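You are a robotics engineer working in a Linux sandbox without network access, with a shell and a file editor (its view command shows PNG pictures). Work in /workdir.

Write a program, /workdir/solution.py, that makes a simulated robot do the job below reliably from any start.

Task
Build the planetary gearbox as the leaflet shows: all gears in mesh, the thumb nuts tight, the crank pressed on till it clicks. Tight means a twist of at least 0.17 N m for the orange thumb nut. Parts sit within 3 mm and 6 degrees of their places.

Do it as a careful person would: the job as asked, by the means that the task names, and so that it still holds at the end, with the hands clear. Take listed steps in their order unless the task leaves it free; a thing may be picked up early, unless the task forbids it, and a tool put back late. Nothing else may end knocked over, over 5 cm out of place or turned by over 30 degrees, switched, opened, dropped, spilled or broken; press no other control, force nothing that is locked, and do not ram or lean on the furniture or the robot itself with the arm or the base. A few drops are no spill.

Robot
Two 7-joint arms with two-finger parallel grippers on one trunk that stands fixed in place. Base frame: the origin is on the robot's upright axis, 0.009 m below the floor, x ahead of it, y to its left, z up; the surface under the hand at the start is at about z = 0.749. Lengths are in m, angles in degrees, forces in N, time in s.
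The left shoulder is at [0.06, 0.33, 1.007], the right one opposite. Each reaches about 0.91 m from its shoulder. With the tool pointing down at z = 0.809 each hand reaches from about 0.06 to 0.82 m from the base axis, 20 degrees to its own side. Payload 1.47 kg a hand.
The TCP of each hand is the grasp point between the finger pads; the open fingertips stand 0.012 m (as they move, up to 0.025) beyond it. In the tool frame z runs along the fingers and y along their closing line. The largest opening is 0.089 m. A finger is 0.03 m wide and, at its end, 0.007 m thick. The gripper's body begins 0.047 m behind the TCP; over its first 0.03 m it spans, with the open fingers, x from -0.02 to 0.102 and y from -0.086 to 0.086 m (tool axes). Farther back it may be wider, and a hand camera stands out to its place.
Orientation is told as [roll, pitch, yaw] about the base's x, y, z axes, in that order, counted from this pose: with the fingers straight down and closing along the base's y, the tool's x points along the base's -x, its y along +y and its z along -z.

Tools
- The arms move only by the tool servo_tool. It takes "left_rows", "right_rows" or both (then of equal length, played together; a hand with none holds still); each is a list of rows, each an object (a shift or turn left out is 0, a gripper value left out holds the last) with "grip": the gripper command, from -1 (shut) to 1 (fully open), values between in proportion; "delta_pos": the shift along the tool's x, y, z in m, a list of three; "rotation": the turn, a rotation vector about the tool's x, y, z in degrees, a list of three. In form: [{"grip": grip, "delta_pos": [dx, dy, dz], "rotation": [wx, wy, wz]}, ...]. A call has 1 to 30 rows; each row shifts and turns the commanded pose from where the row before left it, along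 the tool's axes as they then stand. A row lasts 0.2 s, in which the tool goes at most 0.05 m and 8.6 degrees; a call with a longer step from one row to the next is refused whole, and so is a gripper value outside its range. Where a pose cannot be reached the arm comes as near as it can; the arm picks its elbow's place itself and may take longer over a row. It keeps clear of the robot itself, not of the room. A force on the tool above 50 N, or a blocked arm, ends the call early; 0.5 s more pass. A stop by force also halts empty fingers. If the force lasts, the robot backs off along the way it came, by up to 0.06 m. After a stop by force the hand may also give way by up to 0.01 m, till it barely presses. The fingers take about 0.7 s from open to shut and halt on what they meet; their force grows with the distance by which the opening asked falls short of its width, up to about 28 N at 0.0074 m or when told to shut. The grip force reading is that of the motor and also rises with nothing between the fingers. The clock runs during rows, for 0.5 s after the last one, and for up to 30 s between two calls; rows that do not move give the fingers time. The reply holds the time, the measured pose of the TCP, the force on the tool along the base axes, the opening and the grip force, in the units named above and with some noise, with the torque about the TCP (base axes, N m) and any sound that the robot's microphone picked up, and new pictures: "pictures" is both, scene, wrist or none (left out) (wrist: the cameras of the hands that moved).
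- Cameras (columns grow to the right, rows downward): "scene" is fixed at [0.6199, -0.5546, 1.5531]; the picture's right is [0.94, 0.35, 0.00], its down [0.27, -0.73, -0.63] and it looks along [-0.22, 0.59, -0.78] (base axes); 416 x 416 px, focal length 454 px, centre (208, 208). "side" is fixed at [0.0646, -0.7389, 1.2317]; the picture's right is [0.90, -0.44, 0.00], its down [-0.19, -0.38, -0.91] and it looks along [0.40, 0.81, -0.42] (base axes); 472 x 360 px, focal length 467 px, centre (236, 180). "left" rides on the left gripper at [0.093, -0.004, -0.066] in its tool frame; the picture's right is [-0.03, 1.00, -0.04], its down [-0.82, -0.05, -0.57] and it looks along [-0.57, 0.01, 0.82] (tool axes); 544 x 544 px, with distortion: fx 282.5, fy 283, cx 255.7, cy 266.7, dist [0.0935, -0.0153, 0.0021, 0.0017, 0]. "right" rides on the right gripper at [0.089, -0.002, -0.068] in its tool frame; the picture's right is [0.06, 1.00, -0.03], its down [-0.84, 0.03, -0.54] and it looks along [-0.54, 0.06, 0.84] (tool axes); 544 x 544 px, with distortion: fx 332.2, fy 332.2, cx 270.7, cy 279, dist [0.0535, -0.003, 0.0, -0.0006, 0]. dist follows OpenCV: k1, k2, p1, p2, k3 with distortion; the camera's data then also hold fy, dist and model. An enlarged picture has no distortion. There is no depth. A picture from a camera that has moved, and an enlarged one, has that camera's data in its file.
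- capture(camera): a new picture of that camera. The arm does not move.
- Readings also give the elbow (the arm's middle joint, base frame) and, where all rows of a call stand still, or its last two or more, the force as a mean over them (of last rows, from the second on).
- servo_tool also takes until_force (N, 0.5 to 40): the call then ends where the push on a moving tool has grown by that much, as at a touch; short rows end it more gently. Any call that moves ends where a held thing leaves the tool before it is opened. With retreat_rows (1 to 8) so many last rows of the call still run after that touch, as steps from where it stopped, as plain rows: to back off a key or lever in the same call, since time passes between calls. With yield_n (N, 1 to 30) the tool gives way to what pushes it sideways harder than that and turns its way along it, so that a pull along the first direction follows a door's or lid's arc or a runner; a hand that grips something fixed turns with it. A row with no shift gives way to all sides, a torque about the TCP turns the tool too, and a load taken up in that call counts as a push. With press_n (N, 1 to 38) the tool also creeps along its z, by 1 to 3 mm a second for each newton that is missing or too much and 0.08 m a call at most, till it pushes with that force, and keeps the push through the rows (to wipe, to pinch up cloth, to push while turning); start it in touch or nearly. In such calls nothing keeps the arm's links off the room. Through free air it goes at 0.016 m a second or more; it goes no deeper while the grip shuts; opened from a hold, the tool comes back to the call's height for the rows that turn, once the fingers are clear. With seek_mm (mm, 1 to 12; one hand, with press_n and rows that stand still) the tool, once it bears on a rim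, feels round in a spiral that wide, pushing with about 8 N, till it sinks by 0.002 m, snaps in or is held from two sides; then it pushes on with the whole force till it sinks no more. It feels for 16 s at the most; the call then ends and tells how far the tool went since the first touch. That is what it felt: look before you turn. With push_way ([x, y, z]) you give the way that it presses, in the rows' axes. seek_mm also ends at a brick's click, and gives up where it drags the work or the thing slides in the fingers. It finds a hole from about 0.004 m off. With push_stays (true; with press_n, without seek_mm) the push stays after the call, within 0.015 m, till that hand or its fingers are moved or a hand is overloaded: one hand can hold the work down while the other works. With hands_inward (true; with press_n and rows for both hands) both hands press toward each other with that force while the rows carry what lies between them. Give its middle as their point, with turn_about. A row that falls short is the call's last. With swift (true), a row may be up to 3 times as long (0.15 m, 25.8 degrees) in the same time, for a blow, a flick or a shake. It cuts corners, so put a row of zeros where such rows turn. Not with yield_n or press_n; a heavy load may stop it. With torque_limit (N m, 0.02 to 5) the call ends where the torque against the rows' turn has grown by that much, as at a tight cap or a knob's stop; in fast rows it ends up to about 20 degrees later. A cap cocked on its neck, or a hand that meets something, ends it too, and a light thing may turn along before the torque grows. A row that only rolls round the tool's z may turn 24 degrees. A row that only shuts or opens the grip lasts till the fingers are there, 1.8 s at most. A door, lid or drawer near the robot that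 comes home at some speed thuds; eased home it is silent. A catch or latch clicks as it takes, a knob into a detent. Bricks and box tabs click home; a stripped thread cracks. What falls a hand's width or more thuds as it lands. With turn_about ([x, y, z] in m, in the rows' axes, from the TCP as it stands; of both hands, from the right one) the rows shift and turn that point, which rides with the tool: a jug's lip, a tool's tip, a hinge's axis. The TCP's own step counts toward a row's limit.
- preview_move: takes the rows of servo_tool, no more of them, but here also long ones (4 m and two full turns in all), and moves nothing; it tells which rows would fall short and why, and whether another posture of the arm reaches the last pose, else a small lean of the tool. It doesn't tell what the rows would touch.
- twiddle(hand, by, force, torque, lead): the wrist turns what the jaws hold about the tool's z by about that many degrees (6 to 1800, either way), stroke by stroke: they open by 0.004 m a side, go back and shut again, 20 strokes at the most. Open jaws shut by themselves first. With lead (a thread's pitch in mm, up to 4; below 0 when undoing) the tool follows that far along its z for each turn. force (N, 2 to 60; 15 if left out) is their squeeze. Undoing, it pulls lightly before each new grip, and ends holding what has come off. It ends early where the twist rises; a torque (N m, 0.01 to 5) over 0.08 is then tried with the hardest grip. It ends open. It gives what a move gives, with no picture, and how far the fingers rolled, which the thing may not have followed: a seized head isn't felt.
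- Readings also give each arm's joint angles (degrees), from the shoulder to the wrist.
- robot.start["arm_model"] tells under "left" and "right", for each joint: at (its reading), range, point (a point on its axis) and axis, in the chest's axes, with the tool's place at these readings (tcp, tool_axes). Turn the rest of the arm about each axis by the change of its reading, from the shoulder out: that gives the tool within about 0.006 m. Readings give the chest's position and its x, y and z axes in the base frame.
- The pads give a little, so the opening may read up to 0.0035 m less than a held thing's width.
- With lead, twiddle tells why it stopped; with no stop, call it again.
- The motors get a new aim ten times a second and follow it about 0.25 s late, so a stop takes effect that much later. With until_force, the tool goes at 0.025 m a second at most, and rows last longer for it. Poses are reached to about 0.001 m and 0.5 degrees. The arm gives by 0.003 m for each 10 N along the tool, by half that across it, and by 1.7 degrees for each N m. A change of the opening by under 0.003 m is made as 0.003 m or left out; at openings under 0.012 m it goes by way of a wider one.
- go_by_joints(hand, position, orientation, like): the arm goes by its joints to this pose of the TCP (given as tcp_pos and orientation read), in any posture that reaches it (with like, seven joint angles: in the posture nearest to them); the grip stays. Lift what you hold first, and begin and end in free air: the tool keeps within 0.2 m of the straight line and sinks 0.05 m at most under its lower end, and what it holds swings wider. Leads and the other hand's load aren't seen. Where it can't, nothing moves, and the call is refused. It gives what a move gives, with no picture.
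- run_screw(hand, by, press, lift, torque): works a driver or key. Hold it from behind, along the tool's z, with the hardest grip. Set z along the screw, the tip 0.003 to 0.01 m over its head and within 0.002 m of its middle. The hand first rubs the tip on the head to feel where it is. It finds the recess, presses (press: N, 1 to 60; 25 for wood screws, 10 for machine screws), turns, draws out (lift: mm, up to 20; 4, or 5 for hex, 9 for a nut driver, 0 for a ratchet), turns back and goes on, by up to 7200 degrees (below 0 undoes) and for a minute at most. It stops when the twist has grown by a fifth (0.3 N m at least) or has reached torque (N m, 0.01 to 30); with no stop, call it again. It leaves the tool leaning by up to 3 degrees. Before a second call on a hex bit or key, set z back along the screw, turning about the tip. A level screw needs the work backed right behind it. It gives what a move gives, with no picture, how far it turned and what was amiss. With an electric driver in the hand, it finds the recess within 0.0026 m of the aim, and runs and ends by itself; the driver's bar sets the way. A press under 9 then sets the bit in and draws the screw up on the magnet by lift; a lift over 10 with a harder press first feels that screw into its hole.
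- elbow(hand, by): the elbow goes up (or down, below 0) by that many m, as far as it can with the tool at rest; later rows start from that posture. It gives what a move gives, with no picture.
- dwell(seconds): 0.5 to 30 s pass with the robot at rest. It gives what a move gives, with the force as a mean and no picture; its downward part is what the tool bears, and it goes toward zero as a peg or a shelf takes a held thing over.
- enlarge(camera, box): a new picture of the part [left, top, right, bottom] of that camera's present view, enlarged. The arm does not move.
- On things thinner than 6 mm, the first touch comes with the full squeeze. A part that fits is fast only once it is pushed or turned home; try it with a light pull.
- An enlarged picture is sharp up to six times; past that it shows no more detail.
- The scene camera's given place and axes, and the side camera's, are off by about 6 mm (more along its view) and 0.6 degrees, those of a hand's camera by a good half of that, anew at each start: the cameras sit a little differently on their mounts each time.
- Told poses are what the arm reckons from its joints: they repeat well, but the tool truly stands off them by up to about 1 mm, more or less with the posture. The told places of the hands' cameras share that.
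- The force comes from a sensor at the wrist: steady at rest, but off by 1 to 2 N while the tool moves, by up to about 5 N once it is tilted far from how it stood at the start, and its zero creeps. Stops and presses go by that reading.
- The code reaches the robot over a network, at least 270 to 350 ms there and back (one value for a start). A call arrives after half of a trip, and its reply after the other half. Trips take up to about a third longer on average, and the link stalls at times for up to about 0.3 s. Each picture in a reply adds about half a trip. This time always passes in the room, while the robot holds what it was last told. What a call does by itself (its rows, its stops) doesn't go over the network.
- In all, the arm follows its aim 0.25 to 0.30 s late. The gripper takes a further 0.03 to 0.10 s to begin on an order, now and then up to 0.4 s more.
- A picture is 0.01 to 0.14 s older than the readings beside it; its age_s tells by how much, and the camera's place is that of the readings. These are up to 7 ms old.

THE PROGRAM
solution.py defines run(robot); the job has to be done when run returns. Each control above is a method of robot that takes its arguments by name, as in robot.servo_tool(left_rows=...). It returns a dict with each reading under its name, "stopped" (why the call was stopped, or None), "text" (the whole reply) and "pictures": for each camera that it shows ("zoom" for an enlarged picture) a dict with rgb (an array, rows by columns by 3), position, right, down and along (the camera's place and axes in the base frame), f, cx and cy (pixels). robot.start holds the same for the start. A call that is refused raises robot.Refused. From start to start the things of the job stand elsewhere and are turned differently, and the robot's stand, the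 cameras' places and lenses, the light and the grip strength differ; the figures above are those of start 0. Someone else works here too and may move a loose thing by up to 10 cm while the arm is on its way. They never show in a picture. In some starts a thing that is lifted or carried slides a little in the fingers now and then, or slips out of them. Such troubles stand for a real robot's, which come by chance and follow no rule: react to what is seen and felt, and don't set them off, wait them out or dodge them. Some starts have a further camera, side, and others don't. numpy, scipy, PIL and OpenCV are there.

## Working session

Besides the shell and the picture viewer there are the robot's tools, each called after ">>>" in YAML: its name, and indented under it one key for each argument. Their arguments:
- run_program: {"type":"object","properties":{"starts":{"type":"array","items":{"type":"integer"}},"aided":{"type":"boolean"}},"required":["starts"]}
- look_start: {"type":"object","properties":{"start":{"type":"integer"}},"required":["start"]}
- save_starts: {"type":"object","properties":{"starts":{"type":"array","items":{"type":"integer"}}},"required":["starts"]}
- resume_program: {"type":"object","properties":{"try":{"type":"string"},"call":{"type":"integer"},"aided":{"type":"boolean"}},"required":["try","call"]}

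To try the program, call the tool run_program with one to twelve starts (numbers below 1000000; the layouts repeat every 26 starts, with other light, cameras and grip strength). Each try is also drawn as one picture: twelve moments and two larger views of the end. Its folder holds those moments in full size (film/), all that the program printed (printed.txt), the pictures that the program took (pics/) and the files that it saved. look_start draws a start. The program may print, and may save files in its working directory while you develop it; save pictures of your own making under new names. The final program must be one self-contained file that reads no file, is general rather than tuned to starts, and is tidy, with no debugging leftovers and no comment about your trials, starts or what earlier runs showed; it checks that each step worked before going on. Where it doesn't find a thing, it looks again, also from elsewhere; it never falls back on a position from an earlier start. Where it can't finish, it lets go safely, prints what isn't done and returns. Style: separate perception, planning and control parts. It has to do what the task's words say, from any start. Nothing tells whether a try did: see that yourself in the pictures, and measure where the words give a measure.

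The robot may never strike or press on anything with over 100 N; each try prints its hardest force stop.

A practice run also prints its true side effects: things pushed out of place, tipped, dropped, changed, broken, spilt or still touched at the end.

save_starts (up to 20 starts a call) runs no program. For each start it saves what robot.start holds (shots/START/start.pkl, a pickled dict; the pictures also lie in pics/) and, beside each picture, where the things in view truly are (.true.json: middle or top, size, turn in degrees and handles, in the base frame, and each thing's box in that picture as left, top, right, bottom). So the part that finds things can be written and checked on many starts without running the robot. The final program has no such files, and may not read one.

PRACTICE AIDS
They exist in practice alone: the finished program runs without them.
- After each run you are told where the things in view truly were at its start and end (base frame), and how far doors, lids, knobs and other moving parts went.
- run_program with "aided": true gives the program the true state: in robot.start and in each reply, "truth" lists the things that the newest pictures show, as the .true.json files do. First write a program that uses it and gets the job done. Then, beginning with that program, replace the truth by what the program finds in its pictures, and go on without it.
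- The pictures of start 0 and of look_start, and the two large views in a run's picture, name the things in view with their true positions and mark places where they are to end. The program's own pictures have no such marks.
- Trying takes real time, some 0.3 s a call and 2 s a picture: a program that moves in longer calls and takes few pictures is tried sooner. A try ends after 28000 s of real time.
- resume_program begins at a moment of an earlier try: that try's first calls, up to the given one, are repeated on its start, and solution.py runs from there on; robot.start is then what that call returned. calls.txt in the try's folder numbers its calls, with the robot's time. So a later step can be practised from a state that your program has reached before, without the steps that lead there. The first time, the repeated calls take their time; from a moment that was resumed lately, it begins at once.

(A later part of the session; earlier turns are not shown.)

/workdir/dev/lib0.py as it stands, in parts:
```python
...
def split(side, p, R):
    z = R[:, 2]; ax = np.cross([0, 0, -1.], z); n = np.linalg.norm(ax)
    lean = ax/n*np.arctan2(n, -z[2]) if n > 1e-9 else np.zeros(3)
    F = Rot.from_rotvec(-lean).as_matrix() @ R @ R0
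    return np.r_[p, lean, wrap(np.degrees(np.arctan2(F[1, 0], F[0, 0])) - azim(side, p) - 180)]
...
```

>>> run_program:
  starts: [200,201,202,203,204,205,206,207,208,209,210,211]

```text
start 200: the program ran to its end; ended at 1296 s after 716 calls; force stops 0; side effects: none; picture: runs/054_start200/film.png
truly, at the start (base frame, m): gearbox base middle [0.428, 0.048, 0.783], turned -175.0 degrees; red bearing middle [0.6, 0.05, 0.749], turned -109.0 degrees; red bearing middle [0.298, -0.055, 0.749], turned 130.0 degrees; red bearing middle [0.301, 0.014, 0.749], turned 40.0 degrees; red bearing middle [0.376, -0.131, 0.749], turned -41.0 degrees; red bearing middle [0.338, -0.361, 0.749], turned 32.0 degrees; planet carrier middle [0.658, 0.125, 0.755], turned 1.0 degrees; ring gear middle [0.435, 0.245, 0.757], turned -96.0 degrees; planet gear middle [0.677, 0.234, 0.758], turned -113.0 degrees; planet gear middle [0.297, 0.333, 0.758], turned -124.0 degrees; planet gear middle [0.653, -0.204, 0.758], turned 49.0 degrees; sun gear middle [0.677, -0.105, 0.773], turned 103.0 degrees; three-armed bridge middle [0.534, -0.142, 0.75], turned -120.0 degrees; white spacer middle [0.511, -0.323, 0.754], turned 13.0 degrees; white spacer middle [0.33, -0.307, 0.754], turned -159.0 degrees; white spacer middle [0.348, -0.108, 0.754], turned -23.0 degrees
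truly, at the end (base frame, m): gearbox base middle [0.427, 0.045, 0.783], turned -176.0 degrees; red bearing middle [0.457, 0.065, 0.773], turned -114.0 degrees; red bearing middle [0.395, 0.06, 0.773], turned 68.0 degrees; red bearing middle [0.427, 0.045, 0.763], turned 39.0 degrees; red bearing middle [0.43, 0.009, 0.773], turned -84.0 degrees; red bearing middle [0.427, 0.045, 0.809], turned 26.0 degrees; planet carrier middle [0.435, 0.05, 0.769], turned 34.0 degrees; ring gear middle [0.434, 0.05, 0.771], turned -57.0 degrees; planet gear middle [0.457, 0.065, 0.783], turned -115.0 degrees; planet gear middle [0.43, 0.009, 0.783], turned -117.0 degrees; planet gear middle [0.395, 0.06, 0.783], turned 63.0 degrees; sun gear middle [0.427, 0.045, 0.797], turned 20.0 degrees; three-armed bridge middle [0.428, 0.027, 0.806], turned -177.0 degrees; white spacer middle [0.486, 0.084, 0.792], turned 14.0 degrees; white spacer middle [0.431, -0.026, 0.792], turned -155.0 degrees; white spacer middle [0.364, 0.077, 0.792], turned -17.0 degrees
The gearbox is built.

start 201: the program ran to its end; ended at 1345 s after 781 calls; force stops 0; side effects: none; picture: runs/054_start201/film.png
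truly, at the start (base frame, m): gearbox base middle [0.503, 0.02, 0.776], turned 174.0 degrees; red bearing middle [0.485, 0.23, 0.742], turned -91.0 degrees; red bearing middle [0.292, -0.01, 0.742], turned -145.0 degrees; red bearing middle [0.385, -0.138, 0.742], turned 71.0 degrees; red bearing middle [0.341, -0.111, 0.742], turned 124.0 degrees; red bearing middle [0.606, -0.243, 0.742], turned -141.0 degrees; planet carrier middle [0.595, 0.165, 0.748], turned -91.0 degrees; ring gear middle [0.377, 0.291, 0.75], turned 101.0 degrees; planet gear middle [0.488, 0.326, 0.751], turned -99.0 degrees; planet gear middle [0.578, 0.259, 0.751], turned -72.0 degrees; planet gear middle [0.715, 0.355, 0.751], turned 78.0 degrees; sun gear middle [0.59, -0.157, 0.766], turned -83.0 degrees; three-armed bridge middle [0.493, -0.171, 0.743], turned -74.0 degrees; white spacer middle [0.507, -0.35, 0.747], turned -12.0 degrees; white spacer middle [0.324, 0.082, 0.747], turned 10.0 degrees; white spacer middle [0.627, 0.022, 0.747], turned 62.0 degrees
truly, at the end (base frame, m): gearbox base middle [0.5, 0.019, 0.776], turned 172.0 degrees; red bearing middle [0.534, 0.032, 0.766], turned -88.0 degrees; red bearing middle [0.5, 0.019, 0.756], turned -143.0 degrees; red bearing middle [0.472, 0.041, 0.766], turned 44.0 degrees; red bearing middle [0.496, -0.017, 0.766], turned 117.0 degrees; red bearing middle [0.5, 0.019, 0.802], turned -136.0 degrees; planet carrier middle [0.499, 0.01, 0.762], turned -98.0 degrees; ring gear middle [0.494, 0.024, 0.764], turned 52.0 degrees; planet gear middle [0.534, 0.032, 0.776], turned -99.0 degrees; planet gear middle [0.472, 0.04, 0.776], turned -71.0 degrees; planet gear middle [0.496, -0.017, 0.776], turned 80.0 degrees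; sun gear middle [0.5, 0.018, 0.79], turned -79.0 degrees; three-armed bridge middle [0.516, 0.025, 0.799], turned -68.0 degrees; white spacer middle [0.566, 0.045, 0.785], turned -9.0 degrees; white spacer middle [0.444, 0.062, 0.785], turned 1.0 degrees; white spacer middle [0.491, -0.051, 0.785], turned 5.0 degrees
The gearbox is built.

start 202: the program ran to its end; ended at 1377 s after 754 calls; force stops 0; side effects: none; picture: runs/054_start202/film.png
truly, at the start (base frame, m): gearbox base middle [0.573, 0.044, 0.776], turned -98.0 degrees; red bearing middle [0.612, 0.367, 0.742], turned -25.0 degrees; red bearing middle [0.481, 0.104, 0.742], turned -105.0 degrees; red bearing middle [0.731, -0.071, 0.742], turned 133.0 degrees; red bearing middle [0.369, -0.135, 0.742], turned -146.0 degrees; red bearing middle [0.342, -0.049, 0.742], turned 114.0 degrees; planet carrier middle [0.77, 0.14, 0.748], turned -134.0 degrees; ring gear middle [0.509, 0.242, 0.751], turned -14.0 degrees; planet gear middle [0.753, 0.282, 0.751], turned -108.0 degrees; planet gear middle [0.881, 0.232, 0.751], turned -133.0 degrees; planet gear middle [0.677, 0.321, 0.751], turned -113.0 degrees; sun gear middle [0.535, -0.361, 0.767], turned -30.0 degrees; three-armed bridge middle [0.493, -0.158, 0.744], turned -113.0 degrees; white spacer middle [0.394, -0.228, 0.748], turned 78.0 degrees; white spacer middle [0.292, -0.198, 0.748], turned 65.0 degrees; white spacer middle [0.37, -0.094, 0.748], turned 25.0 degrees
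truly, at the end (base frame, m): gearbox base middle [0.573, 0.045, 0.776], turned -99.0 degrees; red bearing middle [0.572, 0.044, 0.756], turned -23.0 degrees; red bearing middle [0.608, 0.038, 0.766], turned -78.0 degrees; red bearing middle [0.572, 0.044, 0.802], turned 165.0 degrees; red bearing middle [0.56, 0.078, 0.766], turned -128.0 degrees; red bearing middle [0.55, 0.016, 0.766], turned 166.0 degrees; planet carrier middle [0.567, 0.037, 0.763], turned -129.0 degrees; ring gear middle [0.57, 0.052, 0.765], turned 20.0 degrees; planet gear middle [0.55, 0.016, 0.777], turned -102.0 degrees; planet gear middle [0.609, 0.038, 0.777], turned -131.0 degrees; planet gear middle [0.56, 0.078, 0.777], turned -102.0 degrees; sun gear middle [0.572, 0.044, 0.791], turned -24.0 degrees; three-armed bridge middle [0.59, 0.041, 0.799], turned -100.0 degrees; white spacer middle [0.548, 0.111, 0.786], turned 128.0 degrees; white spacer middle [0.643, 0.033, 0.786], turned 84.0 degrees; white spacer middle [0.527, -0.01, 0.786], turned 20.0 degrees
The gearbox is built.

start 203: the program ran to its end; ended at 1369 s after 755 calls; force stops 0; side effects: none; picture: runs/054_start203/film.png
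truly, at the start (base frame, m): gearbox base middle [0.545, 0.206, 0.784], turned -97.0 degrees; red bearing middle [0.557, 0.398, 0.75], turned -10.0 degrees; red bearing middle [0.456, 0.36, 0.75], turned 125.0 degrees; red bearing middle [0.397, 0.126, 0.75], turned 59.0 degrees; red bearing middle [0.324, 0.003, 0.75], turned -24.0 degrees; red bearing middle [0.388, -0.17, 0.75], turned 174.0 degrees; planet carrier middle [0.647, 0.333, 0.756], turned -55.0 degrees; ring gear middle [0.446, 0.46, 0.758], turned 82.0 degrees; planet gear middle [0.569, -0.213, 0.759], turned -121.0 degrees; planet gear middle [0.693, 0.197, 0.759], turned 154.0 degrees; planet gear middle [0.62, 0.011, 0.759], turned -143.0 degrees; sun gear middle [0.659, 0.1, 0.774], turned -159.0 degrees; three-armed bridge middle [0.459, 0.021, 0.751], turned -105.0 degrees; white spacer middle [0.582, 0.47, 0.755], turned 51.0 degrees; white spacer middle [0.375, 0.207, 0.755], turned -22.0 degrees; white spacer middle [0.671, 0.506, 0.755], turned -107.0 degrees
truly, at the end (base frame, m): gearbox base middle [0.545, 0.21, 0.784], turned -103.0 degrees; red bearing middle [0.546, 0.21, 0.764], turned -15.0 degrees; red bearing middle [0.52, 0.185, 0.774], turned 97.0 degrees; red bearing middle [0.581, 0.201, 0.774], turned 86.0 degrees; red bearing middle [0.536, 0.245, 0.774], turned -37.0 degrees; red bearing middle [0.545, 0.21, 0.81], turned 168.0 degrees; planet carrier middle [0.554, 0.208, 0.771], turned -15.0 degrees; ring gear middle [0.544, 0.218, 0.772], turned 17.0 degrees; planet gear middle [0.581, 0.201, 0.784], turned -130.0 degrees; planet gear middle [0.521, 0.185, 0.784], turned 142.0 degrees; planet gear middle [0.536, 0.245, 0.784], turned -159.0 degrees; sun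 gear middle [0.545, 0.21, 0.798], turned -155.0 degrees; three-armed bridge middle [0.562, 0.206, 0.807], turned -103.0 degrees; white spacer middle [0.524, 0.279, 0.793], turned 41.0 degrees; white spacer middle [0.615, 0.194, 0.793], turned -49.0 degrees; white spacer middle [0.497, 0.158, 0.793], turned -119.0 degrees
The gearbox is built.

start 204: the program ran to its end; ended at 1456 s after 832 calls; force stops 0; side effects: none; picture: runs/054_start204/film.png
truly, at the start (base frame, m): gearbox base middle [0.551, 0.061, 0.776], turned -99.0 degrees; red bearing middle [0.384, 0.107, 0.742], turned 170.0 degrees; red bearing middle [0.445, 0.351, 0.742], turned -137.0 degrees; red bearing middle [0.469, -0.081, 0.742], turned 165.0 degrees; red bearing middle [0.358, -0.346, 0.742], turned -137.0 degrees; red bearing middle [0.372, 0.045, 0.742], turned 84.0 degrees; planet carrier middle [0.6, 0.208, 0.748], turned -97.0 degrees; ring gear middle [0.475, 0.242, 0.75], turned -79.0 degrees; planet gear middle [0.601, 0.299, 0.751], turned -103.0 degrees; planet gear middle [0.664, -0.069, 0.751], turned -87.0 degrees; planet gear middle [0.662, 0.305, 0.751], turned -143.0 degrees; sun gear middle [0.713, -0.148, 0.766], turned 10.0 degrees; three-armed bridge middle [0.584, -0.208, 0.743], turned -101.0 degrees; white spacer middle [0.334, 0.174, 0.747], turned 37.0 degrees; white spacer middle [0.597, 0.372, 0.747], turned 44.0 degrees; white spacer middle [0.397, -0.089, 0.747], turned -107.0 degrees
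truly, at the end (base frame, m): gearbox base middle [0.55, 0.063, 0.776], turned -105.0 degrees; red bearing middle [0.585, 0.052, 0.766], turned 158.0 degrees; red bearing middle [0.55, 0.063, 0.756], turned 155.0 degrees; red bearing middle [0.55, 0.063, 0.802], turned -151.0 degrees; red bearing middle [0.524, 0.039, 0.766], turned 94.0 degrees; planet carrier middle [0.544, 0.057, 0.763], turned -138.0 degrees; ring gear middle [0.559, 0.061, 0.764], turned -105.0 degrees; planet gear middle [0.585, 0.053, 0.776], turned -97.0 degrees; planet gear middle [0.524, 0.039, 0.776], turned -98.0 degrees; planet gear middle [0.543, 0.098, 0.776], turned -159.0 degrees; sun gear middle [0.55, 0.063, 0.79], turned 19.0 degrees; three-armed bridge middle [0.567, 0.058, 0.799], turned -106.0 degrees; white spacer middle [0.619, 0.044, 0.785], turned -21.0 degrees; white spacer middle [0.5, 0.014, 0.785], turned -119.0 degrees; orange thumb nut middle [0.5, 0.014, 0.81], turned -32.0 degrees; orange thumb nut middle [0.532, 0.132, 0.81], turned -33.0 degrees
The gearbox is built.

start 205: the program ran to its end; ended at 1811 s after 1043 calls; force stops 1, the hardest at 50 N; side effects: none; picture: runs/054_start205/film.png
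truly, at the start (base frame, m): gearbox base middle [0.55, 0.148, 0.78], turned -105.0 degrees; red bearing middle [0.509, 0.026, 0.746], turned -27.0 degrees; red bearing middle [0.402, 0.139, 0.746], turned 33.0 degrees; red bearing middle [0.413, -0.007, 0.746], turned 164.0 degrees; red bearing middle [0.68, -0.078, 0.746], turned -138.0 degrees; red bearing middle [0.396, 0.243, 0.746], turned 39.0 degrees; planet carrier middle [0.641, 0.35, 0.752], turned -162.0 degrees; ring gear middle [0.503, 0.388, 0.755], turned -67.0 degrees; planet gear middle [0.679, -0.16, 0.755], turned -98.0 degrees; planet gear middle [0.464, 0.037, 0.755], turned -123.0 degrees; planet gear middle [0.631, 0.459, 0.755], turned 156.0 degrees; sun gear middle [0.775, -0.083, 0.771], turned -76.0 degrees; three-armed bridge middle [0.545, -0.07, 0.747], turned -85.0 degrees; white spacer middle [0.74, -0.176, 0.752], turned -16.0 degrees; white spacer middle [0.448, 0.485, 0.752], turned -35.0 degrees; white spacer middle [0.676, 0.261, 0.752], turned 93.0 degrees
truly, at the end (base frame, m): gearbox base middle [0.547, 0.148, 0.78], turned -108.0 degrees; red bearing middle [0.522, 0.122, 0.77], turned 38.0 degrees; red bearing middle [0.582, 0.139, 0.77], turned 73.0 degrees; red bearing middle [0.547, 0.148, 0.76], turned 162.0 degrees; red bearing middle [0.547, 0.147, 0.806], turned -146.0 degrees; red bearing middle [0.538, 0.183, 0.77], turned 34.0 degrees; planet carrier middle [0.541, 0.142, 0.767], turned -135.0 degrees; ring gear middle [0.556, 0.145, 0.769], turned -108.0 degrees; planet gear middle [0.582, 0.139, 0.78], turned -113.0 degrees; planet gear middle [0.521, 0.122, 0.78], turned -143.0 degrees; planet gear middle [0.538, 0.182, 0.78], turned 157.0 degrees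; sun gear middle [0.547, 0.147, 0.794], turned -51.0 degrees; three-armed bridge middle [0.564, 0.142, 0.803], turned -108.0 degrees; white spacer middle [0.494, 0.1, 0.79], turned -21.0 degrees; white spacer middle [0.615, 0.126, 0.79], turned 127.0 degrees; orange thumb nut middle [0.494, 0.1, 0.814], turned -132.0 degrees
The gearbox is built.

start 206: the program ran to its end; ended at 1435 s after 754 calls; force stops 0; side effects: none; picture: runs/054_start206/film.png
truly, at the start (base frame, m): gearbox base middle [0.5, 0.051, 0.782], turned -92.0 degrees; red bearing middle [0.365, -0.004, 0.748], turned 90.0 degrees; red bearing middle [0.619, -0.093, 0.748], turned 26.0 degrees; red bearing middle [0.268, -0.301, 0.748], turned 60.0 degrees; red bearing middle [0.335, 0.109, 0.748], turned 110.0 degrees; red bearing middle [0.32, -0.324, 0.748], turned 73.0 degrees; planet carrier middle [0.625, 0.231, 0.753], turned -111.0 degrees; ring gear middle [0.382, 0.287, 0.756], turned -136.0 degrees; planet gear middle [0.65, 0.04, 0.757], turned -174.0 degrees; planet gear middle [0.582, 0.328, 0.757], turned -29.0 degrees; planet gear middle [0.692, 0.355, 0.757], turned 9.0 degrees; sun gear middle [0.533, -0.337, 0.772], turned -61.0 degrees; three-armed bridge middle [0.462, -0.206, 0.749], turned -90.0 degrees; white spacer middle [0.337, -0.059, 0.753], turned 18.0 degrees; white spacer middle [0.587, -0.152, 0.753], turned -149.0 degrees; white spacer middle [0.343, 0.07, 0.753], turned 82.0 degrees
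truly, at the end (base frame, m): gearbox base middle [0.498, 0.049, 0.782], turned -95.0 degrees; red bearing middle [0.534, 0.048, 0.772], turned 53.0 degrees; red bearing middle [0.48, 0.081, 0.771], turned -2.0 degrees; red bearing middle [0.498, 0.049, 0.808], turned 57.0 degrees; red bearing middle [0.498, 0.049, 0.762], turned 122.0 degrees; red bearing middle [0.479, 0.018, 0.771], turned 116.0 degrees; planet carrier middle [0.493, 0.041, 0.768], turned -121.0 degrees; ring gear middle [0.506, 0.049, 0.77], turned -95.0 degrees; planet gear middle [0.479, 0.018, 0.782], turned -161.0 degrees; planet gear middle [0.48, 0.081, 0.782], turned -40.0 degrees; planet gear middle [0.534, 0.049, 0.782], turned 21.0 degrees; sun gear middle [0.498, 0.049, 0.796], turned -66.0 degrees; three-armed bridge middle [0.515, 0.047, 0.805], turned -95.0 degrees; white spacer middle [0.467, 0.113, 0.791], turned 15.0 degrees; white spacer middle [0.457, -0.009, 0.791], turned -154.0 degrees; white spacer middle [0.569, 0.043, 0.791], turned 87.0 degrees
The gearbox is built.

start 207: the program ran to its end; ended at 1401 s after 819 calls; force stops 1, the hardest at 50 N; side effects: none; picture: runs/054_start207/film.png
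truly, at the start (base frame, m): gearbox base middle [0.554, -0.041, 0.779], turned -92.0 degrees; red bearing middle [0.33, 0.046, 0.745], turned -69.0 degrees; red bearing middle [0.482, 0.084, 0.745], turned -103.0 degrees; red bearing middle [0.408, -0.084, 0.745], turned 156.0 degrees; red bearing middle [0.412, -0.382, 0.745], turned -84.0 degrees; red bearing middle [0.723, -0.056, 0.745], turned 24.0 degrees; planet carrier middle [0.616, 0.118, 0.751], turned -54.0 degrees; ring gear middle [0.461, 0.169, 0.754], turned -87.0 degrees; planet gear middle [0.615, 0.294, 0.754], turned 123.0 degrees; planet gear middle [0.435, 0.051, 0.754], turned 0.0 degrees; planet gear middle [0.494, -0.419, 0.754], turned -80.0 degrees; sun gear middle [0.724, -0.003, 0.77], turned 151.0 degrees; three-armed bridge middle [0.564, -0.275, 0.747], turned -88.0 degrees; white spacer middle [0.366, -0.09, 0.751], turned -135.0 degrees; white spacer middle [0.408, -0.228, 0.751], turned 120.0 degrees; white spacer middle [0.375, -0.331, 0.751], turned 139.0 degrees
truly, at the end (base frame, m): gearbox base middle [0.552, -0.04, 0.779], turned -95.0 degrees; red bearing middle [0.552, -0.039, 0.759], turned -81.0 degrees; red bearing middle [0.536, -0.071, 0.769], turned -145.0 degrees; red bearing middle [0.589, -0.037, 0.769], turned 138.0 degrees; red bearing middle [0.533, -0.009, 0.769], turned -74.0 degrees; red bearing middle [0.552, -0.04, 0.805], turned 30.0 degrees; planet carrier middle [0.561, -0.039, 0.766], turned 3.0 degrees; ring gear middle [0.561, -0.041, 0.768], turned -95.0 degrees; planet gear middle [0.533, -0.009, 0.78], turned 131.0 degrees; planet gear middle [0.536, -0.071, 0.78], turned -18.0 degrees; planet gear middle [0.589, -0.037, 0.78], turned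 -81.0 degrees; sun gear middle [0.552, -0.04, 0.794], turned 160.0 degrees; three-armed bridge middle [0.569, -0.041, 0.802], turned -95.0 degrees; white spacer middle [0.522, 0.025, 0.789], turned -138.0 degrees; white spacer middle [0.622, -0.046, 0.789], turned 117.0 degrees; white spacer middle [0.512, -0.098, 0.789], turned 130.0 degrees
The gearbox is built.

start 208: the program ran to its end; ended at 1538 s after 848 calls; force stops 0; side effects: none; picture: runs/054_start208/film.png
truly, at the start (base frame, m): gearbox base middle [0.431, 0.039, 0.782], turned -78.0 degrees; red bearing middle [0.481, -0.103, 0.748], turned 104.0 degrees; red bearing middle [0.359, -0.085, 0.748], turned 155.0 degrees; red bearing middle [0.281, 0.07, 0.748], turned 145.0 degrees; red bearing middle [0.327, 0.186, 0.748], turned -36.0 degrees; red bearing middle [0.261, 0.213, 0.748], turned 35.0 degrees; planet carrier middle [0.552, 0.223, 0.754], turned -50.0 degrees; ring gear middle [0.371, 0.31, 0.756], turned -157.0 degrees; planet gear middle [0.557, 0.023, 0.757], turned 29.0 degrees; planet gear middle [0.593, 0.384, 0.757], turned -69.0 degrees; planet gear middle [0.446, 0.21, 0.757], turned 35.0 degrees; sun gear middle [0.339, -0.303, 0.772], turned 14.0 degrees; three-armed bridge middle [0.473, -0.217, 0.749], turned -99.0 degrees; white spacer middle [0.518, 0.326, 0.753], turned 168.0 degrees; white spacer middle [0.631, -0.175, 0.753], turned -167.0 degrees; white spacer middle [0.324, -0.042, 0.753], turned 93.0 degrees
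truly, at the end (base frame, m): gearbox base middle [0.428, 0.038, 0.782], turned -79.0 degrees; red bearing middle [0.428, 0.038, 0.762], turned 99.0 degrees; red bearing middle [0.403, 0.063, 0.772], turned -176.0 degrees; red bearing middle [0.463, 0.046, 0.772], turned 126.0 degrees; red bearing middle [0.418, 0.003, 0.772], turned -35.0 degrees; red bearing middle [0.428, 0.038, 0.808], turned 37.0 degrees; planet carrier middle [0.425, 0.029, 0.769], turned -106.0 degrees; ring gear middle [0.425, 0.029, 0.77], turned 161.0 degrees; planet gear middle [0.418, 0.003, 0.782], turned 36.0 degrees; planet gear middle [0.463, 0.046, 0.782], turned -55.0 degrees; planet gear middle [0.403, 0.063, 0.782], turned 37.0 degrees; sun gear middle [0.428, 0.038, 0.796], turned 6.0 degrees; three-armed bridge middle [0.446, 0.041, 0.805], turned -79.0 degrees; white spacer middle [0.381, 0.091, 0.791], turned 163.0 degrees; white spacer middle [0.498, 0.051, 0.791], turned 111.0 degrees; white spacer middle [0.404, -0.029, 0.791], turned 100.0 degrees
The gearbox is built.

start 209: the program ran to its end; ended at 1326 s after 731 calls; force stops 0; side effects: none; picture: runs/054_start209/film.png
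truly, at the start (base frame, m): gearbox base middle [0.605, -0.124, 0.782], turned -91.0 degrees; red bearing middle [0.432, -0.039, 0.748], turned -72.0 degrees; red bearing middle [0.468, -0.128, 0.748], turned -9.0 degrees; red bearing middle [0.793, -0.15, 0.748], turned 159.0 degrees; red bearing middle [0.497, -0.268, 0.748], turned -10.0 degrees; red bearing middle [0.433, -0.093, 0.748], turned 83.0 degrees; planet carrier middle [0.717, 0.058, 0.754], turned -149.0 degrees; ring gear middle [0.456, 0.123, 0.756], turned 154.0 degrees; planet gear middle [0.72, 0.186, 0.757], turned -49.0 degrees; planet gear middle [0.797, -0.233, 0.757], turned 70.0 degrees; planet gear middle [0.585, 0.059, 0.757], turned -94.0 degrees; sun gear middle [0.653, -0.441, 0.772], turned 177.0 degrees; three-armed bridge middle [0.615, -0.295, 0.749], turned -95.0 degrees; white spacer middle [0.621, 0.147, 0.753], turned 10.0 degrees; white spacer middle [0.462, -0.485, 0.753], turned 162.0 degrees; white spacer middle [0.478, -0.356, 0.753], turned 179.0 degrees
truly, at the end (base frame, m): gearbox base middle [0.601, -0.126, 0.782], turned -93.0 degrees; red bearing middle [0.637, -0.124, 0.772], turned -67.0 degrees; red bearing middle [0.585, -0.157, 0.772], turned -33.0 degrees; red bearing middle [0.601, -0.126, 0.808], turned 157.0 degrees; red bearing middle [0.602, -0.126, 0.762], turned -16.0 degrees; red bearing middle [0.582, -0.095, 0.772], turned 89.0 degrees; planet carrier middle [0.597, -0.118, 0.768], turned 123.0 degrees; ring gear middle [0.597, -0.133, 0.77], turned 147.0 degrees; planet gear middle [0.582, -0.095, 0.782], turned -41.0 degrees; planet gear middle [0.585, -0.157, 0.782], turned 77.0 degrees; planet gear middle [0.637, -0.124, 0.782],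 turned -101.0 degrees; sun gear middle [0.601, -0.126, 0.796], turned -177.0 degrees; three-armed bridge middle [0.619, -0.127, 0.805], turned -93.0 degrees; white spacer middle [0.562, -0.185, 0.791], turned 4.0 degrees; white spacer middle [0.57, -0.062, 0.791], turned 154.0 degrees; white spacer middle [0.673, -0.129, 0.791], turned 171.0 degrees
The gearbox is built.

start 210: the program ran to its end; ended at 1388 s after 756 calls; force stops 0; side effects: none; picture: runs/054_start210/film.png
truly, at the start (base frame, m): gearbox base middle [0.571, 0.063, 0.783], turned -94.0 degrees; red bearing middle [0.406, 0.14, 0.749], turned -174.0 degrees; red bearing middle [0.432, 0.259, 0.749], turned 124.0 degrees; red bearing middle [0.42, -0.108, 0.749], turned -120.0 degrees; red bearing middle [0.731, -0.049, 0.749], turned -104.0 degrees; red bearing middle [0.337, -0.179, 0.749], turned 168.0 degrees; planet carrier middle [0.683, 0.263, 0.755], turned -92.0 degrees; ring gear middle [0.562, 0.317, 0.757], turned -94.0 degrees; planet gear middle [0.512, 0.169, 0.758], turned 68.0 degrees; planet gear middle [0.419, -0.206, 0.758], turned -130.0 degrees; planet gear middle [0.668, 0.423, 0.758], turned 150.0 degrees; sun gear middle [0.395, -0.028, 0.773], turned -96.0 degrees; three-armed bridge middle [0.519, -0.101, 0.75], turned -93.0 degrees; white spacer middle [0.817, 0.374, 0.754], turned -72.0 degrees; white spacer middle [0.393, 0.033, 0.754], turned 128.0 degrees; white spacer middle [0.567, 0.41, 0.754], turned 64.0 degrees
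truly, at the end (base frame, m): gearbox base middle [0.568, 0.063, 0.783], turned -99.0 degrees; red bearing middle [0.548, 0.034, 0.773], turned 180.0 degrees; red bearing middle [0.568, 0.063, 0.763], turned 122.0 degrees; red bearing middle [0.553, 0.097, 0.773], turned -123.0 degrees; red bearing middle [0.568, 0.063, 0.809], turned -141.0 degrees; red bearing middle [0.605, 0.06, 0.773], turned 164.0 degrees; planet carrier middle [0.563, 0.056, 0.769], turned -125.0 degrees; ring gear middle [0.577, 0.062, 0.771], turned -99.0 degrees; planet gear middle [0.548, 0.034, 0.783], turned 44.0 degrees; planet gear middle [0.604, 0.061, 0.783], turned -139.0 degrees; planet gear middle [0.553, 0.096, 0.783], turned 133.0 degrees; sun gear middle [0.568, 0.063, 0.797], turned -98.0 degrees; three-armed bridge middle [0.585, 0.061, 0.806], turned -99.0 degrees; white spacer middle [0.639, 0.052, 0.792], turned -70.0 degrees; white spacer middle [0.543, 0.13, 0.792], turned 119.0 degrees; white spacer middle [0.523, 0.008, 0.792], turned 54.0 degrees
The gearbox is built.

start 211: the program ran to its end; ended at 1643 s after 883 calls; force stops 1, the hardest at 50 N; side effects: none; picture: runs/054_start211/film.png
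truly, at the start (base frame, m): gearbox base middle [0.475, -0.028, 0.78], turned 79.0 degrees; red bearing middle [0.33, -0.247, 0.746], turned 168.0 degrees; red bearing middle [0.305, 0.147, 0.746], turned 165.0 degrees; red bearing middle [0.291, 0.022, 0.746], turned -43.0 degrees; red bearing middle [0.321, 0.259, 0.746], turned -131.0 degrees; red bearing middle [0.397, -0.34, 0.746], turned 166.0 degrees; planet carrier middle [0.597, 0.12, 0.752], turned 68.0 degrees; ring gear middle [0.442, 0.184, 0.754], turned 0.0 degrees; planet gear middle [0.733, 0.246, 0.755], turned -75.0 degrees; planet gear middle [0.486, 0.345, 0.755], turned -136.0 degrees; planet gear middle [0.614, -0.25, 0.755], turned 58.0 degrees; sun gear middle [0.553, -0.229, 0.77], turned -82.0 degrees; three-armed bridge middle [0.429, -0.2, 0.747], turned -97.0 degrees; white spacer middle [0.24, -0.261, 0.751], turned -96.0 degrees; white spacer middle [0.646, 0.264, 0.751], turned 16.0 degrees; white spacer middle [0.437, -0.32, 0.751], turned -4.0 degrees
truly, at the end (base frame, m): gearbox base middle [0.475, -0.027, 0.78], turned 75.0 degrees; red bearing middle [0.44, -0.019, 0.77], turned 164.0 degrees; red bearing middle [0.499, -0.001, 0.77], turned 160.0 degrees; red bearing middle [0.475, -0.028, 0.806], turned -53.0 degrees; red bearing middle [0.485, -0.062, 0.77], turned -132.0 degrees; red bearing middle [0.474, -0.027, 0.76], turned 170.0 degrees; planet carrier middle [0.481, -0.021, 0.766], turned 47.0 degrees; ring gear middle [0.481, -0.021, 0.768], turned -45.0 degrees; planet gear middle [0.44, -0.019, 0.78], turned -79.0 degrees; planet gear middle [0.499, -0.001, 0.78], turned -138.0 degrees; planet gear middle [0.485, -0.061, 0.78], turned 44.0 degrees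; sun gear middle [0.475, -0.027, 0.794], turned -83.0 degrees; three-armed bridge middle [0.487, -0.015, 0.803], turned -45.0 degrees; white spacer middle [0.493, -0.096, 0.789], turned -98.0 degrees; white spacer middle [0.406, -0.009, 0.789], turned 15.0 degrees; white spacer middle [0.525, 0.022, 0.789], turned -13.0 degrees
The gearbox is built.
```

```bash
cd /workdir && head -c 1500 runs/054_start205/calls.txt; echo; for s in 205 207 211; do echo == $s; grep -n -iE "force on|above 50|50 N|overload|blocked|stopped.*force" runs/054_start$s/calls.txt | grep -v until_force | cut -c1-300 | head; done; cat dev/T
```

```text
1 0.9 s servo_tool
2 2.2 s servo_tool
3 8.4 s servo_tool
4 14.4 s servo_tool
5 17.9 s servo_tool
6 19.8 s servo_tool
7 20.3 s enlarge
8 21.8 s servo_tool
9 22.8 s servo_tool
10 23.4 s enlarge
11 24.1 s enlarge
12 24.9 s enlarge
13 25.5 s enlarge
14 26.8 s enlarge
15 27.4 s enlarge
16 28.1 s enlarge
17 28.7 s enlarge
18 29.3 s enlarge
19 30.0 s enlarge
20 32.7 s servo_tool
21 33.7 s servo_tool
22 34.2 s enlarge
23 35.9 s servo_tool
24 36.9 s servo_tool
25 37.4 s enlarge
26 38.2 s enlarge
27 38.7 s enlarge
28 41.4 s servo_tool
29 42.5 s servo_tool
30 43.0 s enlarge
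31 44.4 s servo_tool
32 45.6 s servo_tool
33 46.0 s enlarge
34 46.6 s enlarge
35 47.1 s enlarge
36 47.6 s enlarge
37 48.2 s enlarge
38 48.7 s enlarge
39 49.6 s enlarge
40 50.6 s enlarge
41 51.1 s enlarge
42 51.8 s enlarge
43 52.6 s enlarge
44 55.3 s servo_tool
45 56.4 s servo_tool
46 56.8 s enlarge
47 58.2 s servo_tool
48 59.3 s servo_tool
49 59.8 s enlarge
50 60.4 s enlarge
51 62.0 s enlarge
52 62.6 s enlarge
53 63.2 s enlarge
54 63.8 s enlarge
55 64.4 s enlarge
56 64.8 s enlarge
57 65.3 s enlarge
58 65.8 s enlarge
59 68.1 s servo_tool
60 71.3 s servo_tool
61 72.3 s servo_tool
62 72.8 s enlarge
63 74.2 s servo_tool
64 75.4 s servo_tool
65 75.8 s enlarge
66 76.5 s enlarge
67 77.3 s enlarge
68 78.0 s enlarge
69 80.7 s servo_tool
70 81.7 s servo_tool
71 82.2 s enlarge
72 83.7 s servo_tool
73 84.9 s servo_tool
74 85.3 s enlarge
75 86.2 s enlarge
76 86.8 s enlarge
77 87.3 s enlarge
78 87.9 s enlarge
79 90.4 s servo_tool

== 205
== 207
== 211
#!/usr/bin/env python3
import sys,glob,re
for d in sorted(glob.glob('/workdir/runs/%s*'%sys.argv[1]),key=lambda d:int(d.split('start')[1])):
    on=False; st=0; strokes=0
    for l in open(d+'/log.txt'):
        if 'RUN_DOWN' in l: strokes=0; st=0
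        if 'torque_limit' in l: strokes+=1; st+='torque grew' in l
        if 'TIGHTEN' in l: on=True; T=[]; c=l.split('/')[0]
        elif on and 'servo' in l: T.append(round(100*float(re.search(r' T(-?[\d.]+)',l)[1])))
        elif on:
            on=False
            if max(T)>int(sys.argv[2] if len(sys.argv)>2 else 7): print(d.split('_')[-1],c,'strokes',strokes,'stops',st,*T)
```

```bash
cd /workdir && for s in 200 205; do ls runs/054_start$s/pics | wc -l; ls runs/054_start$s/pics | sort -n | tail -4; cat runs/054_start$s/printed.txt; done; tail -12 runs/054_start205/calls.txt | cut -c1-300
```

```text
528
774_zoom.json
774_zoom.png
776_zoom.json
776_zoom.png
The gearbox is built.
904
1108_zoom.json
1108_zoom.png
1110_zoom.json
1110_zoom.png
The gearbox is built.
1032 1792.2 s servo_tool
1033 1793.9 s servo_tool
1034 1795.8 s servo_tool
1035 1797.0 s servo_tool
1036 1798.1 s servo_tool
1037 1799.2 s servo_tool
1038 1800.3 s servo_tool
1039 1803.2 s servo_tool
1040 1803.5 s enlarge
1041 1805.2 s servo_tool
1042 1805.5 s enlarge
1043 1810.9 s servo_tool
```

```bash
cd /workdir && cmp solution.py final_054.py && python3 - <<'E'
import glob,cv2,numpy as np,os
tiles=[]
for s in range(200,212):
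    f=sorted(glob.glob(f'runs/054_start{s}/pics/*.png'),key=lambda p:int(os.path.basename(p).split('_')[0]))[-1]
    im=cv2.resize(cv2.imread(f),(400,400),interpolation=cv2.INTER_AREA)
    cv2.putText(im,str(s),(5,25),0,0.9,(255,255,255),2)
    tiles.append(im)
cv2.imwrite('v/end054.png',np.vstack([np.hstack(tiles[i:i+4]) for i in (0,4,8)]))
E
```

```text
(no output)
```

View /workdir/v/end054.png

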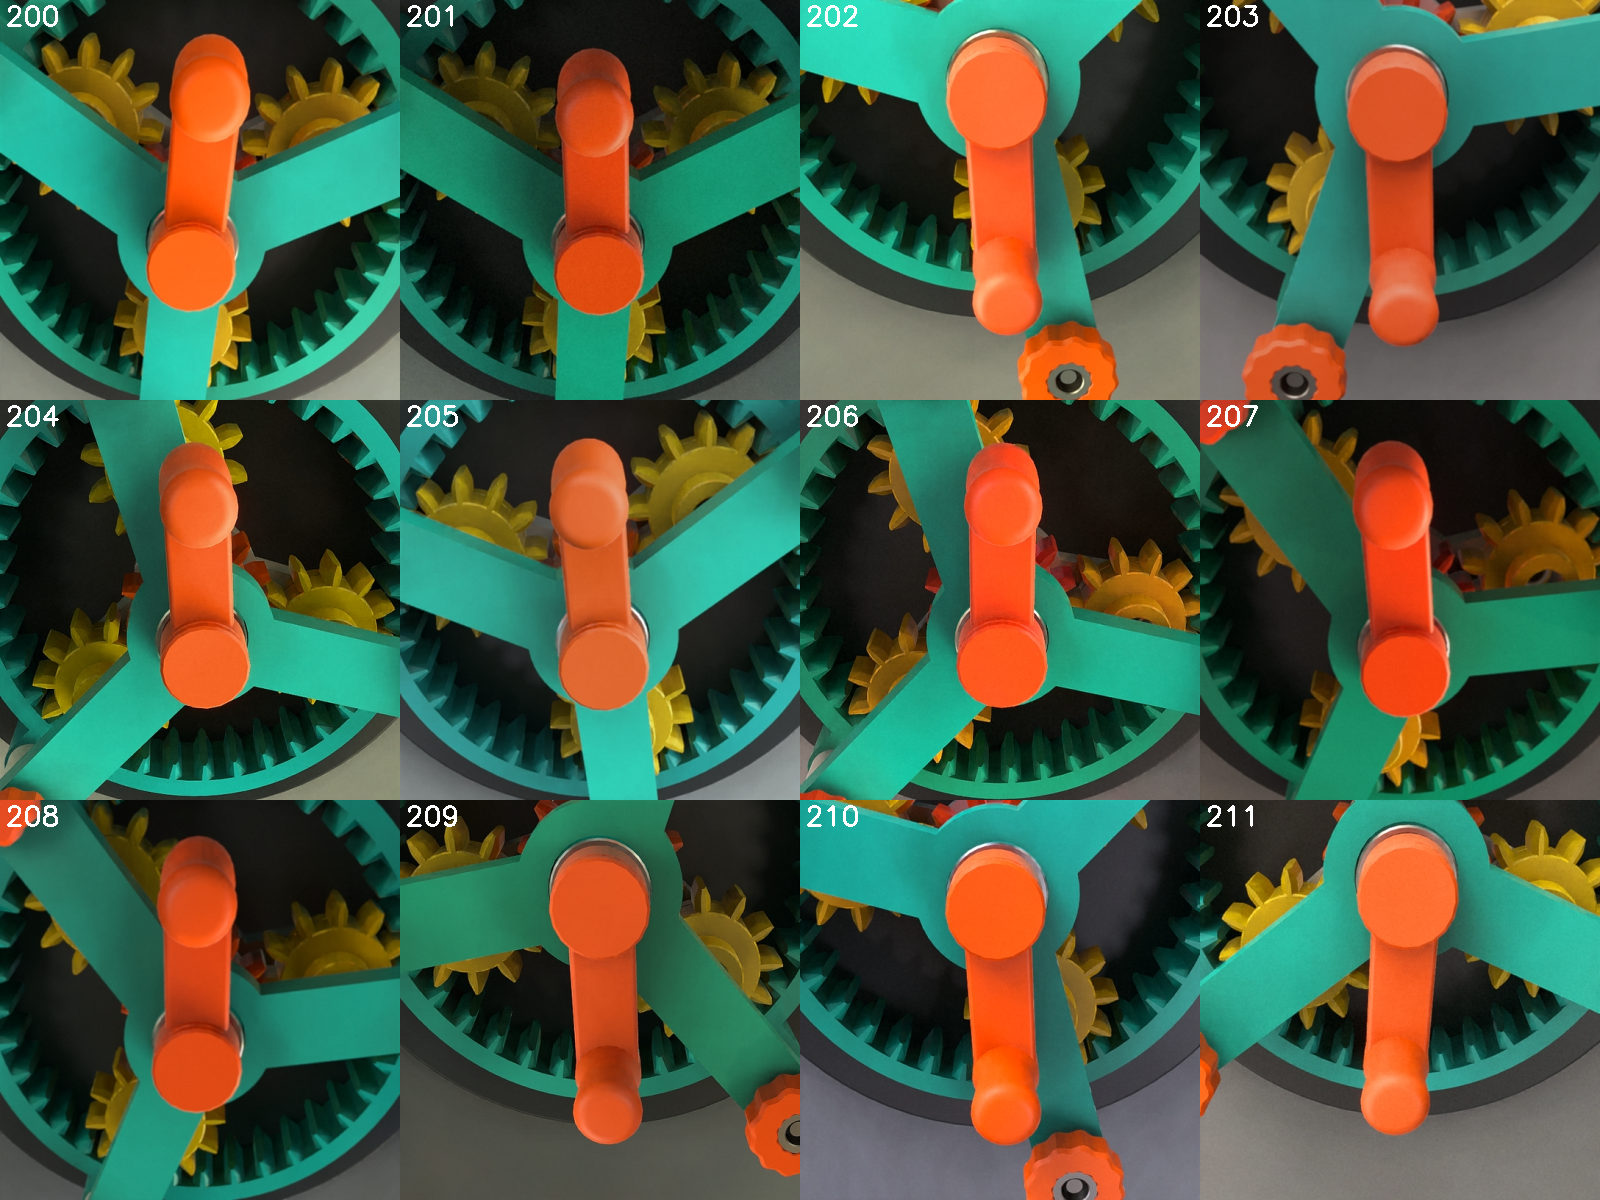

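```bash
cd /workdir && cat src/70_control.py
```

```text
# ----------------------------------------------------------------------------------------------------------------
# Control: one arm with its gripper and camera
# ----------------------------------------------------------------------------------------------------------------

TOUCH, CREEP = 2.2, 1.2 * MM  # the force that counts as a touch, and the row's length while feeling for it


class Setback(Exception):
    """A step didn't go as planned; it may be tried anew."""


# held is the part's pose in the tool frame, refuge a pose on the bench in which it can be set down.
Load = namedtuple('Load', 'part held width refuge')


def camera_pose(picture):
    pose = shift(picture['position'])
    axes = np.transpose([picture[axis] for axis in ('right', 'down', 'along')])
    pose[:3, :3] = Rotation.from_matrix(axes).as_matrix()
    return pose


def grip_row(gap):
    return {'grip': float(min(2 * gap / FULL_GAP - 1, 1))}


def rows_along(start, poses):
    """The rows through some poses, and the pose in which they truly end, for the robot rounds each row."""
    rows = []
    for pose in poses:
        step = inverse(start) @ pose
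        move, rotation = place_of(step).round(4), turn_of(step).round(2)
        rows.append({'delta_pos': move.tolist(), 'rotation': rotation.tolist()})
        start = start @ shift(move) @ turn(*rotation)
    return rows, start


class Arm:
    """aim is the commanded pose, from which each row starts, and pose the measured one."""

    def __init__(self, robot, side):
        self.robot, self.side = robot, side
        start = robot.start
        self.reach = Reach(start['chest position'] + np.array(start['arm_model'][side]['point'][0]))
        self.outward = np.sign(self.reach.shoulder[1])
        self.pose = self.force = self.twist = self.gap = self.clicked = self.angles = None
        self.lens = start['pictures'][side]
        self.mounts, self.mount_error = [], np.eye(4)
        self.read_mount()
        self.aim = self.pose
        self.table = None
        self.load = None

    @property
    def height(self):
        return self.pose[2, 3]

    @property
    def mount(self):
        """The camera's pose on the hand. Readings are a little off, differently in each place, so this is a mean."""
        return np.mean(self.mounts, axis=0)

    @property
    def holding(self):
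        return self.load is not None and self.gap > self.load.width - 4 * MM

    @property
    def is_wound_up(self):
        """Whether the upper arm or the wrist has rolled far round. The arm then reaches less and is less true."""
        return abs(self.angles[2]) > 55 or abs(self.angles[4]) > 100

    def check_load(self):
        if self.load and not self.holding:
            raise Setback(f'the {self.load.part.shape.name} has left the fingers')

    def read(self, reply):
        orientation = Rotation.from_euler('xyz', reply[f'{self.side}_orientation'], degrees=True)
        self.pose = shift(reply[f'{self.side}_tcp_pos']) @ turn(*orientation.as_rotvec(degrees=True)) @ FINGERS_DOWN
        self.force, self.twist = np.array(reply[f'{self.side}_wrist_force']), reply[f'{self.side}_wrist_torque'][2]
        self.gap, self.angles = reply[f'{self.side}_finger_gap'], reply[f'{self.side}_joint angles']
        self.clicked = any(sound in reply['text'] for sound in ('snap', 'click'))
        return reply

    def send(self, rows, **options):
        return self.read(self.robot.servo_tool(**{f'{self.side}_rows': rows}, **options))

    def read_mount(self):
        """Takes note of the camera's pose on the hand, as told at rest in this place."""
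        reply = self.send([{'delta_pos': [0, 0, 0]}], pictures='wrist')
        self.mounts.append(inverse(self.pose) @ camera_pose(reply['pictures'][self.side]))

    def follow(self, poses, gap=None, **options):
        """Sets the fingers if asked, and goes through the poses, one to a row. Tells whether it got to the last."""
        for first in range(0, len(poses), 29):
            rows, end = rows_along(self.aim, poses[first:first + 29])
            reply = self.send(rows if gap is None else [grip_row(gap), *rows], **options)
            lag = inverse(end) @ self.pose
            is_short = length(place_of(lag)) > 3 * MM or length(turn_of(lag)) > 1
            if reply['stopped'] or (is_short and 'out of reach' in reply['text']):
                self.aim = self.pose
                self.check_load()
                return False
            share = np.clip(length(place_of(lag)) / (8 * MM), 0.1, 1) * (length(self.force) < TOUCH)
            self.aim = end @ shift(share * place_of(lag)) @ turn(*share * turn_of(lag))
            self.check_load()
        return True

    def move(self, *goals, step=ROW_SHIFT, **options):
        legs = itertools.pairwise([self.aim, *goals])
        return self.follow([pose for leg in legs for pose in self.reach.line(*leg, step)], **options)

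    def roll(self, start, angle, **options):
        """Goes to a pose close by and rolls round the tool's axis from there."""
        angles = np.linspace(0, angle, int(np.ceil(abs(angle) / 23)) + 1)
        return self.follow([start @ turn(z=stage) for stage in angles], **options)

    def lower(self, goal, force=TOUCH, step=CREEP):
        """Goes down to a pose, or till something pushes back. Tells whether it got there."""
        arrived = self.move(goal, step=step, until_force=force)
        if not arrived:
            self.aim = raised(goal, self.height - goal[2, 3])
        return arrived

    def sink(self, goal, beyond=2.5 * MM):
        """Eases down to a pose and a little beyond, giving way to a push from the side, till it gets no further.
        Tells how far above the pose it ends."""
        below = raised(goal, -beyond)
        for _ in range(15):
            before = self.height
            if self.lower(below) or not goal[2, 3] + 1 * MM < self.height < before - 0.3 * MM:
                break
            below = shift(0.15 * MM * self.force * [1, 1, 0]) @ below
        return self.height - goal[2, 3]

    def press(self, force):
        """Pushes straight down till something clicks or the force is reached. Under load the arm would swing away
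        from its shoulder and tilt, so each step aims against that."""
        start, inward, sunk = self.aim, -toward(self.reach.bearing(place_of(self.pose))), 0.0
        for _ in range(25):
            before, step = self.height, min(4 * MM, (force + 2.5 - self.force[2]) * 0.35 * MM)
            aside = 0.4 * max(step - sunk - 1 * MM, 0) * inward
            aside += 0.15 * MM * self.force + 0.5 * (place_of(start) - place_of(self.pose))
            righted = turn(*0.7 * turn_of(start @ inverse(self.pose))) @ self.aim
            went = self.follow([placed(righted, place_of(self.aim) + np.r_[aside[:2], -step])])
            sunk = before - self.height
            if not went or self.clicked or self.force[2] > force:
                return

    def unwind_to(self, pose):
        """Goes to a pose by the joints, into the posture with the elbow up."""
        orientation = Rotation.from_matrix((pose @ FINGERS_DOWN)[:3, :3]).as_euler('xyz', degrees=True)
        try:
            self.read(self.robot.go_by_joints(hand=self.side, position=place_of(pose).tolist(),
                                              orientation=orientation.tolist(), like=[0, 20, 0, 85, 0, 35, 0]))
        except self.robot.Refused:
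            self.read(self.robot.elbow(hand=self.side, by=0.2))
        self.aim = self.pose

    def back_off(self, goal, **options):
        """Leaves a contact for a pose close by. The robot halts a move as the contact ends, so it is asked again."""
        return any(self.move(goal, step=8 * MM, **options) for _ in range(3))

    def open_to(self, gap):
        if abs(gap - self.gap) > 2 * MM or self.load:
            self.send([grip_row(gap)])
        self.load = None

    def shut(self):
        self.send([grip_row(0)])

    def boxes(self):
        """The hand and what it holds as boxes in the tool frame."""
        boxes = hand_boxes(round(self.gap, 3))
        if self.load:
            corners = apply(self.load.held, self.load.part.shape.corners)
            boxes = np.concatenate([boxes, [[corners.min(axis=0), corners.max(axis=0)]]])
        return boxes

    def look(self, point=None, radius=None):
        """A view of all that the camera sees, or of a ball about a point."""
        size = np.array(self.lens['rgb'].shape[1::-1])
        centre, half = size / 2, size.min() / 2
        if point is not None:
            local = apply(inverse(self.pose @ self.mount @ self.mount_error), point)
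            slope = local[:2] / max(local[2], 0.02)
            bulge = np.polyval([self.lens['dist'][1], self.lens['dist'][0], 1], min(slope @ slope, 1))
            half = np.clip(self.lens['f'] * bulge * radius / max(local[2], 0.02), half / 6, half)
            centre = np.clip([self.lens['cx'], self.lens['cy']] + self.lens['f'] * bulge * slope, half, size - half)
        box = np.clip(np.r_[centre - half, centre + half], 0, np.r_[size, size])
        picture = self.robot.enlarge(camera=self.side, box=box.tolist())['pictures']['zoom']
        told = camera_pose(picture)
        self.pose = told @ inverse(self.mount)
        return View(picture['rgb'], told @ self.mount_error, picture['f'], (picture['cx'], picture['cy']),
                    Part(hand_shape(round(self.gap / MM)), self.pose))


# ----------------------------------------------------------------------------------------------------------------
# Control: the two arms, of which one works while the other waits at its side
# ----------------------------------------------------------------------------------------------------------------

ALOFT = 1.12


class Crew:
    def __init__(self, robot):
        self.bench = Bench()
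        self.arms = [Arm(robot, side) for side in ('left', 'right')]
        self.planner = Planner(self.bench, [arm.reach for arm in self.arms])

    def park(self, arm):
        self.go_aloft(arm, hand_pose([0.3, 0.5 * arm.outward, ALOFT], 150 * arm.outward))

    def go_aloft(self, arm, pose):
        """Takes an arm to a pose above everything, drawing it in as it rises. One that gets stuck is unwound."""
        for _ in range(3):
            point, stage = place_of(arm.aim), arm.reach.coordinates(arm.aim)
            drawn_in = point - max(0.0, arm.reach.distance(point) - 0.57) * toward(arm.reach.bearing(point))
            stage[:6] = *drawn_in[:2], ALOFT, *arm.reach.coordinates(pose)[3:6]
            way_up = [raised(arm.aim, max(0.0, ALOFT - 0.24 - point[2])), arm.reach.pose_at(stage)]
            if arm.move(*(way_up if point[2] < ALOFT - 0.02 else ()), pose):
                return
            if arm.height > ALOFT - 0.1:
                arm.unwind_to(pose)
        raise Setback('an arm stopped on its way up')

    def call(self, reach):
        """Makes the arm with this reach the working one."""
        arm = next(arm for arm in self.arms if arm.reach is reach)
        if self.arm is not arm:
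            self.park(self.arm)
        if arm.table is not None:
            self.bench.set_table(arm.table)
        self.arm = arm
        return arm

    def fail(self, pose, reason):
        self.planner.failures.append((self.arm.reach, pose))
        raise Setback(reason)

    def unwind(self):
        ahead = hand_pose([0.66, self.arm.reach.shoulder[1], ALOFT], 180, 40)
        self.go_aloft(self.arm, ahead)
        self.arm.unwind_to(shift([0.09, 0, 0.03]) @ ahead)

    def go(self, pose):
        """Takes the hand to a pose by a clear route. An arm that winds up on the way is unwound and sent again,
        unless it has got there with a load."""
        arm = self.arm
        for last_try in (False, True):
            went = arm.move(*self.planner.route(arm.reach, arm.aim, pose, arm.boxes(), arm.load and arm.load.part))
            if last_try or not arm.is_wound_up or (went and arm.load):
                break
            self.unwind()
        if not went:
            self.fail(pose, 'the arm stopped on its way')

    def go_to_look(self, point, radius, like):
        """Takes the camera to where it sees a ball well, the hand turned much like a given pose, and looks."""
        arm = self.arm
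        poses = self.planner.viewpoints(arm.reach, arm.mount, point, radius, like, arm.boxes(),
                                        arm.load and arm.load.part)
        pose = next(poses, None)
        if pose is None:
            self.fail(like, 'there is no place to look from')
        self.go(pose)
        return arm.look(point, radius)
```

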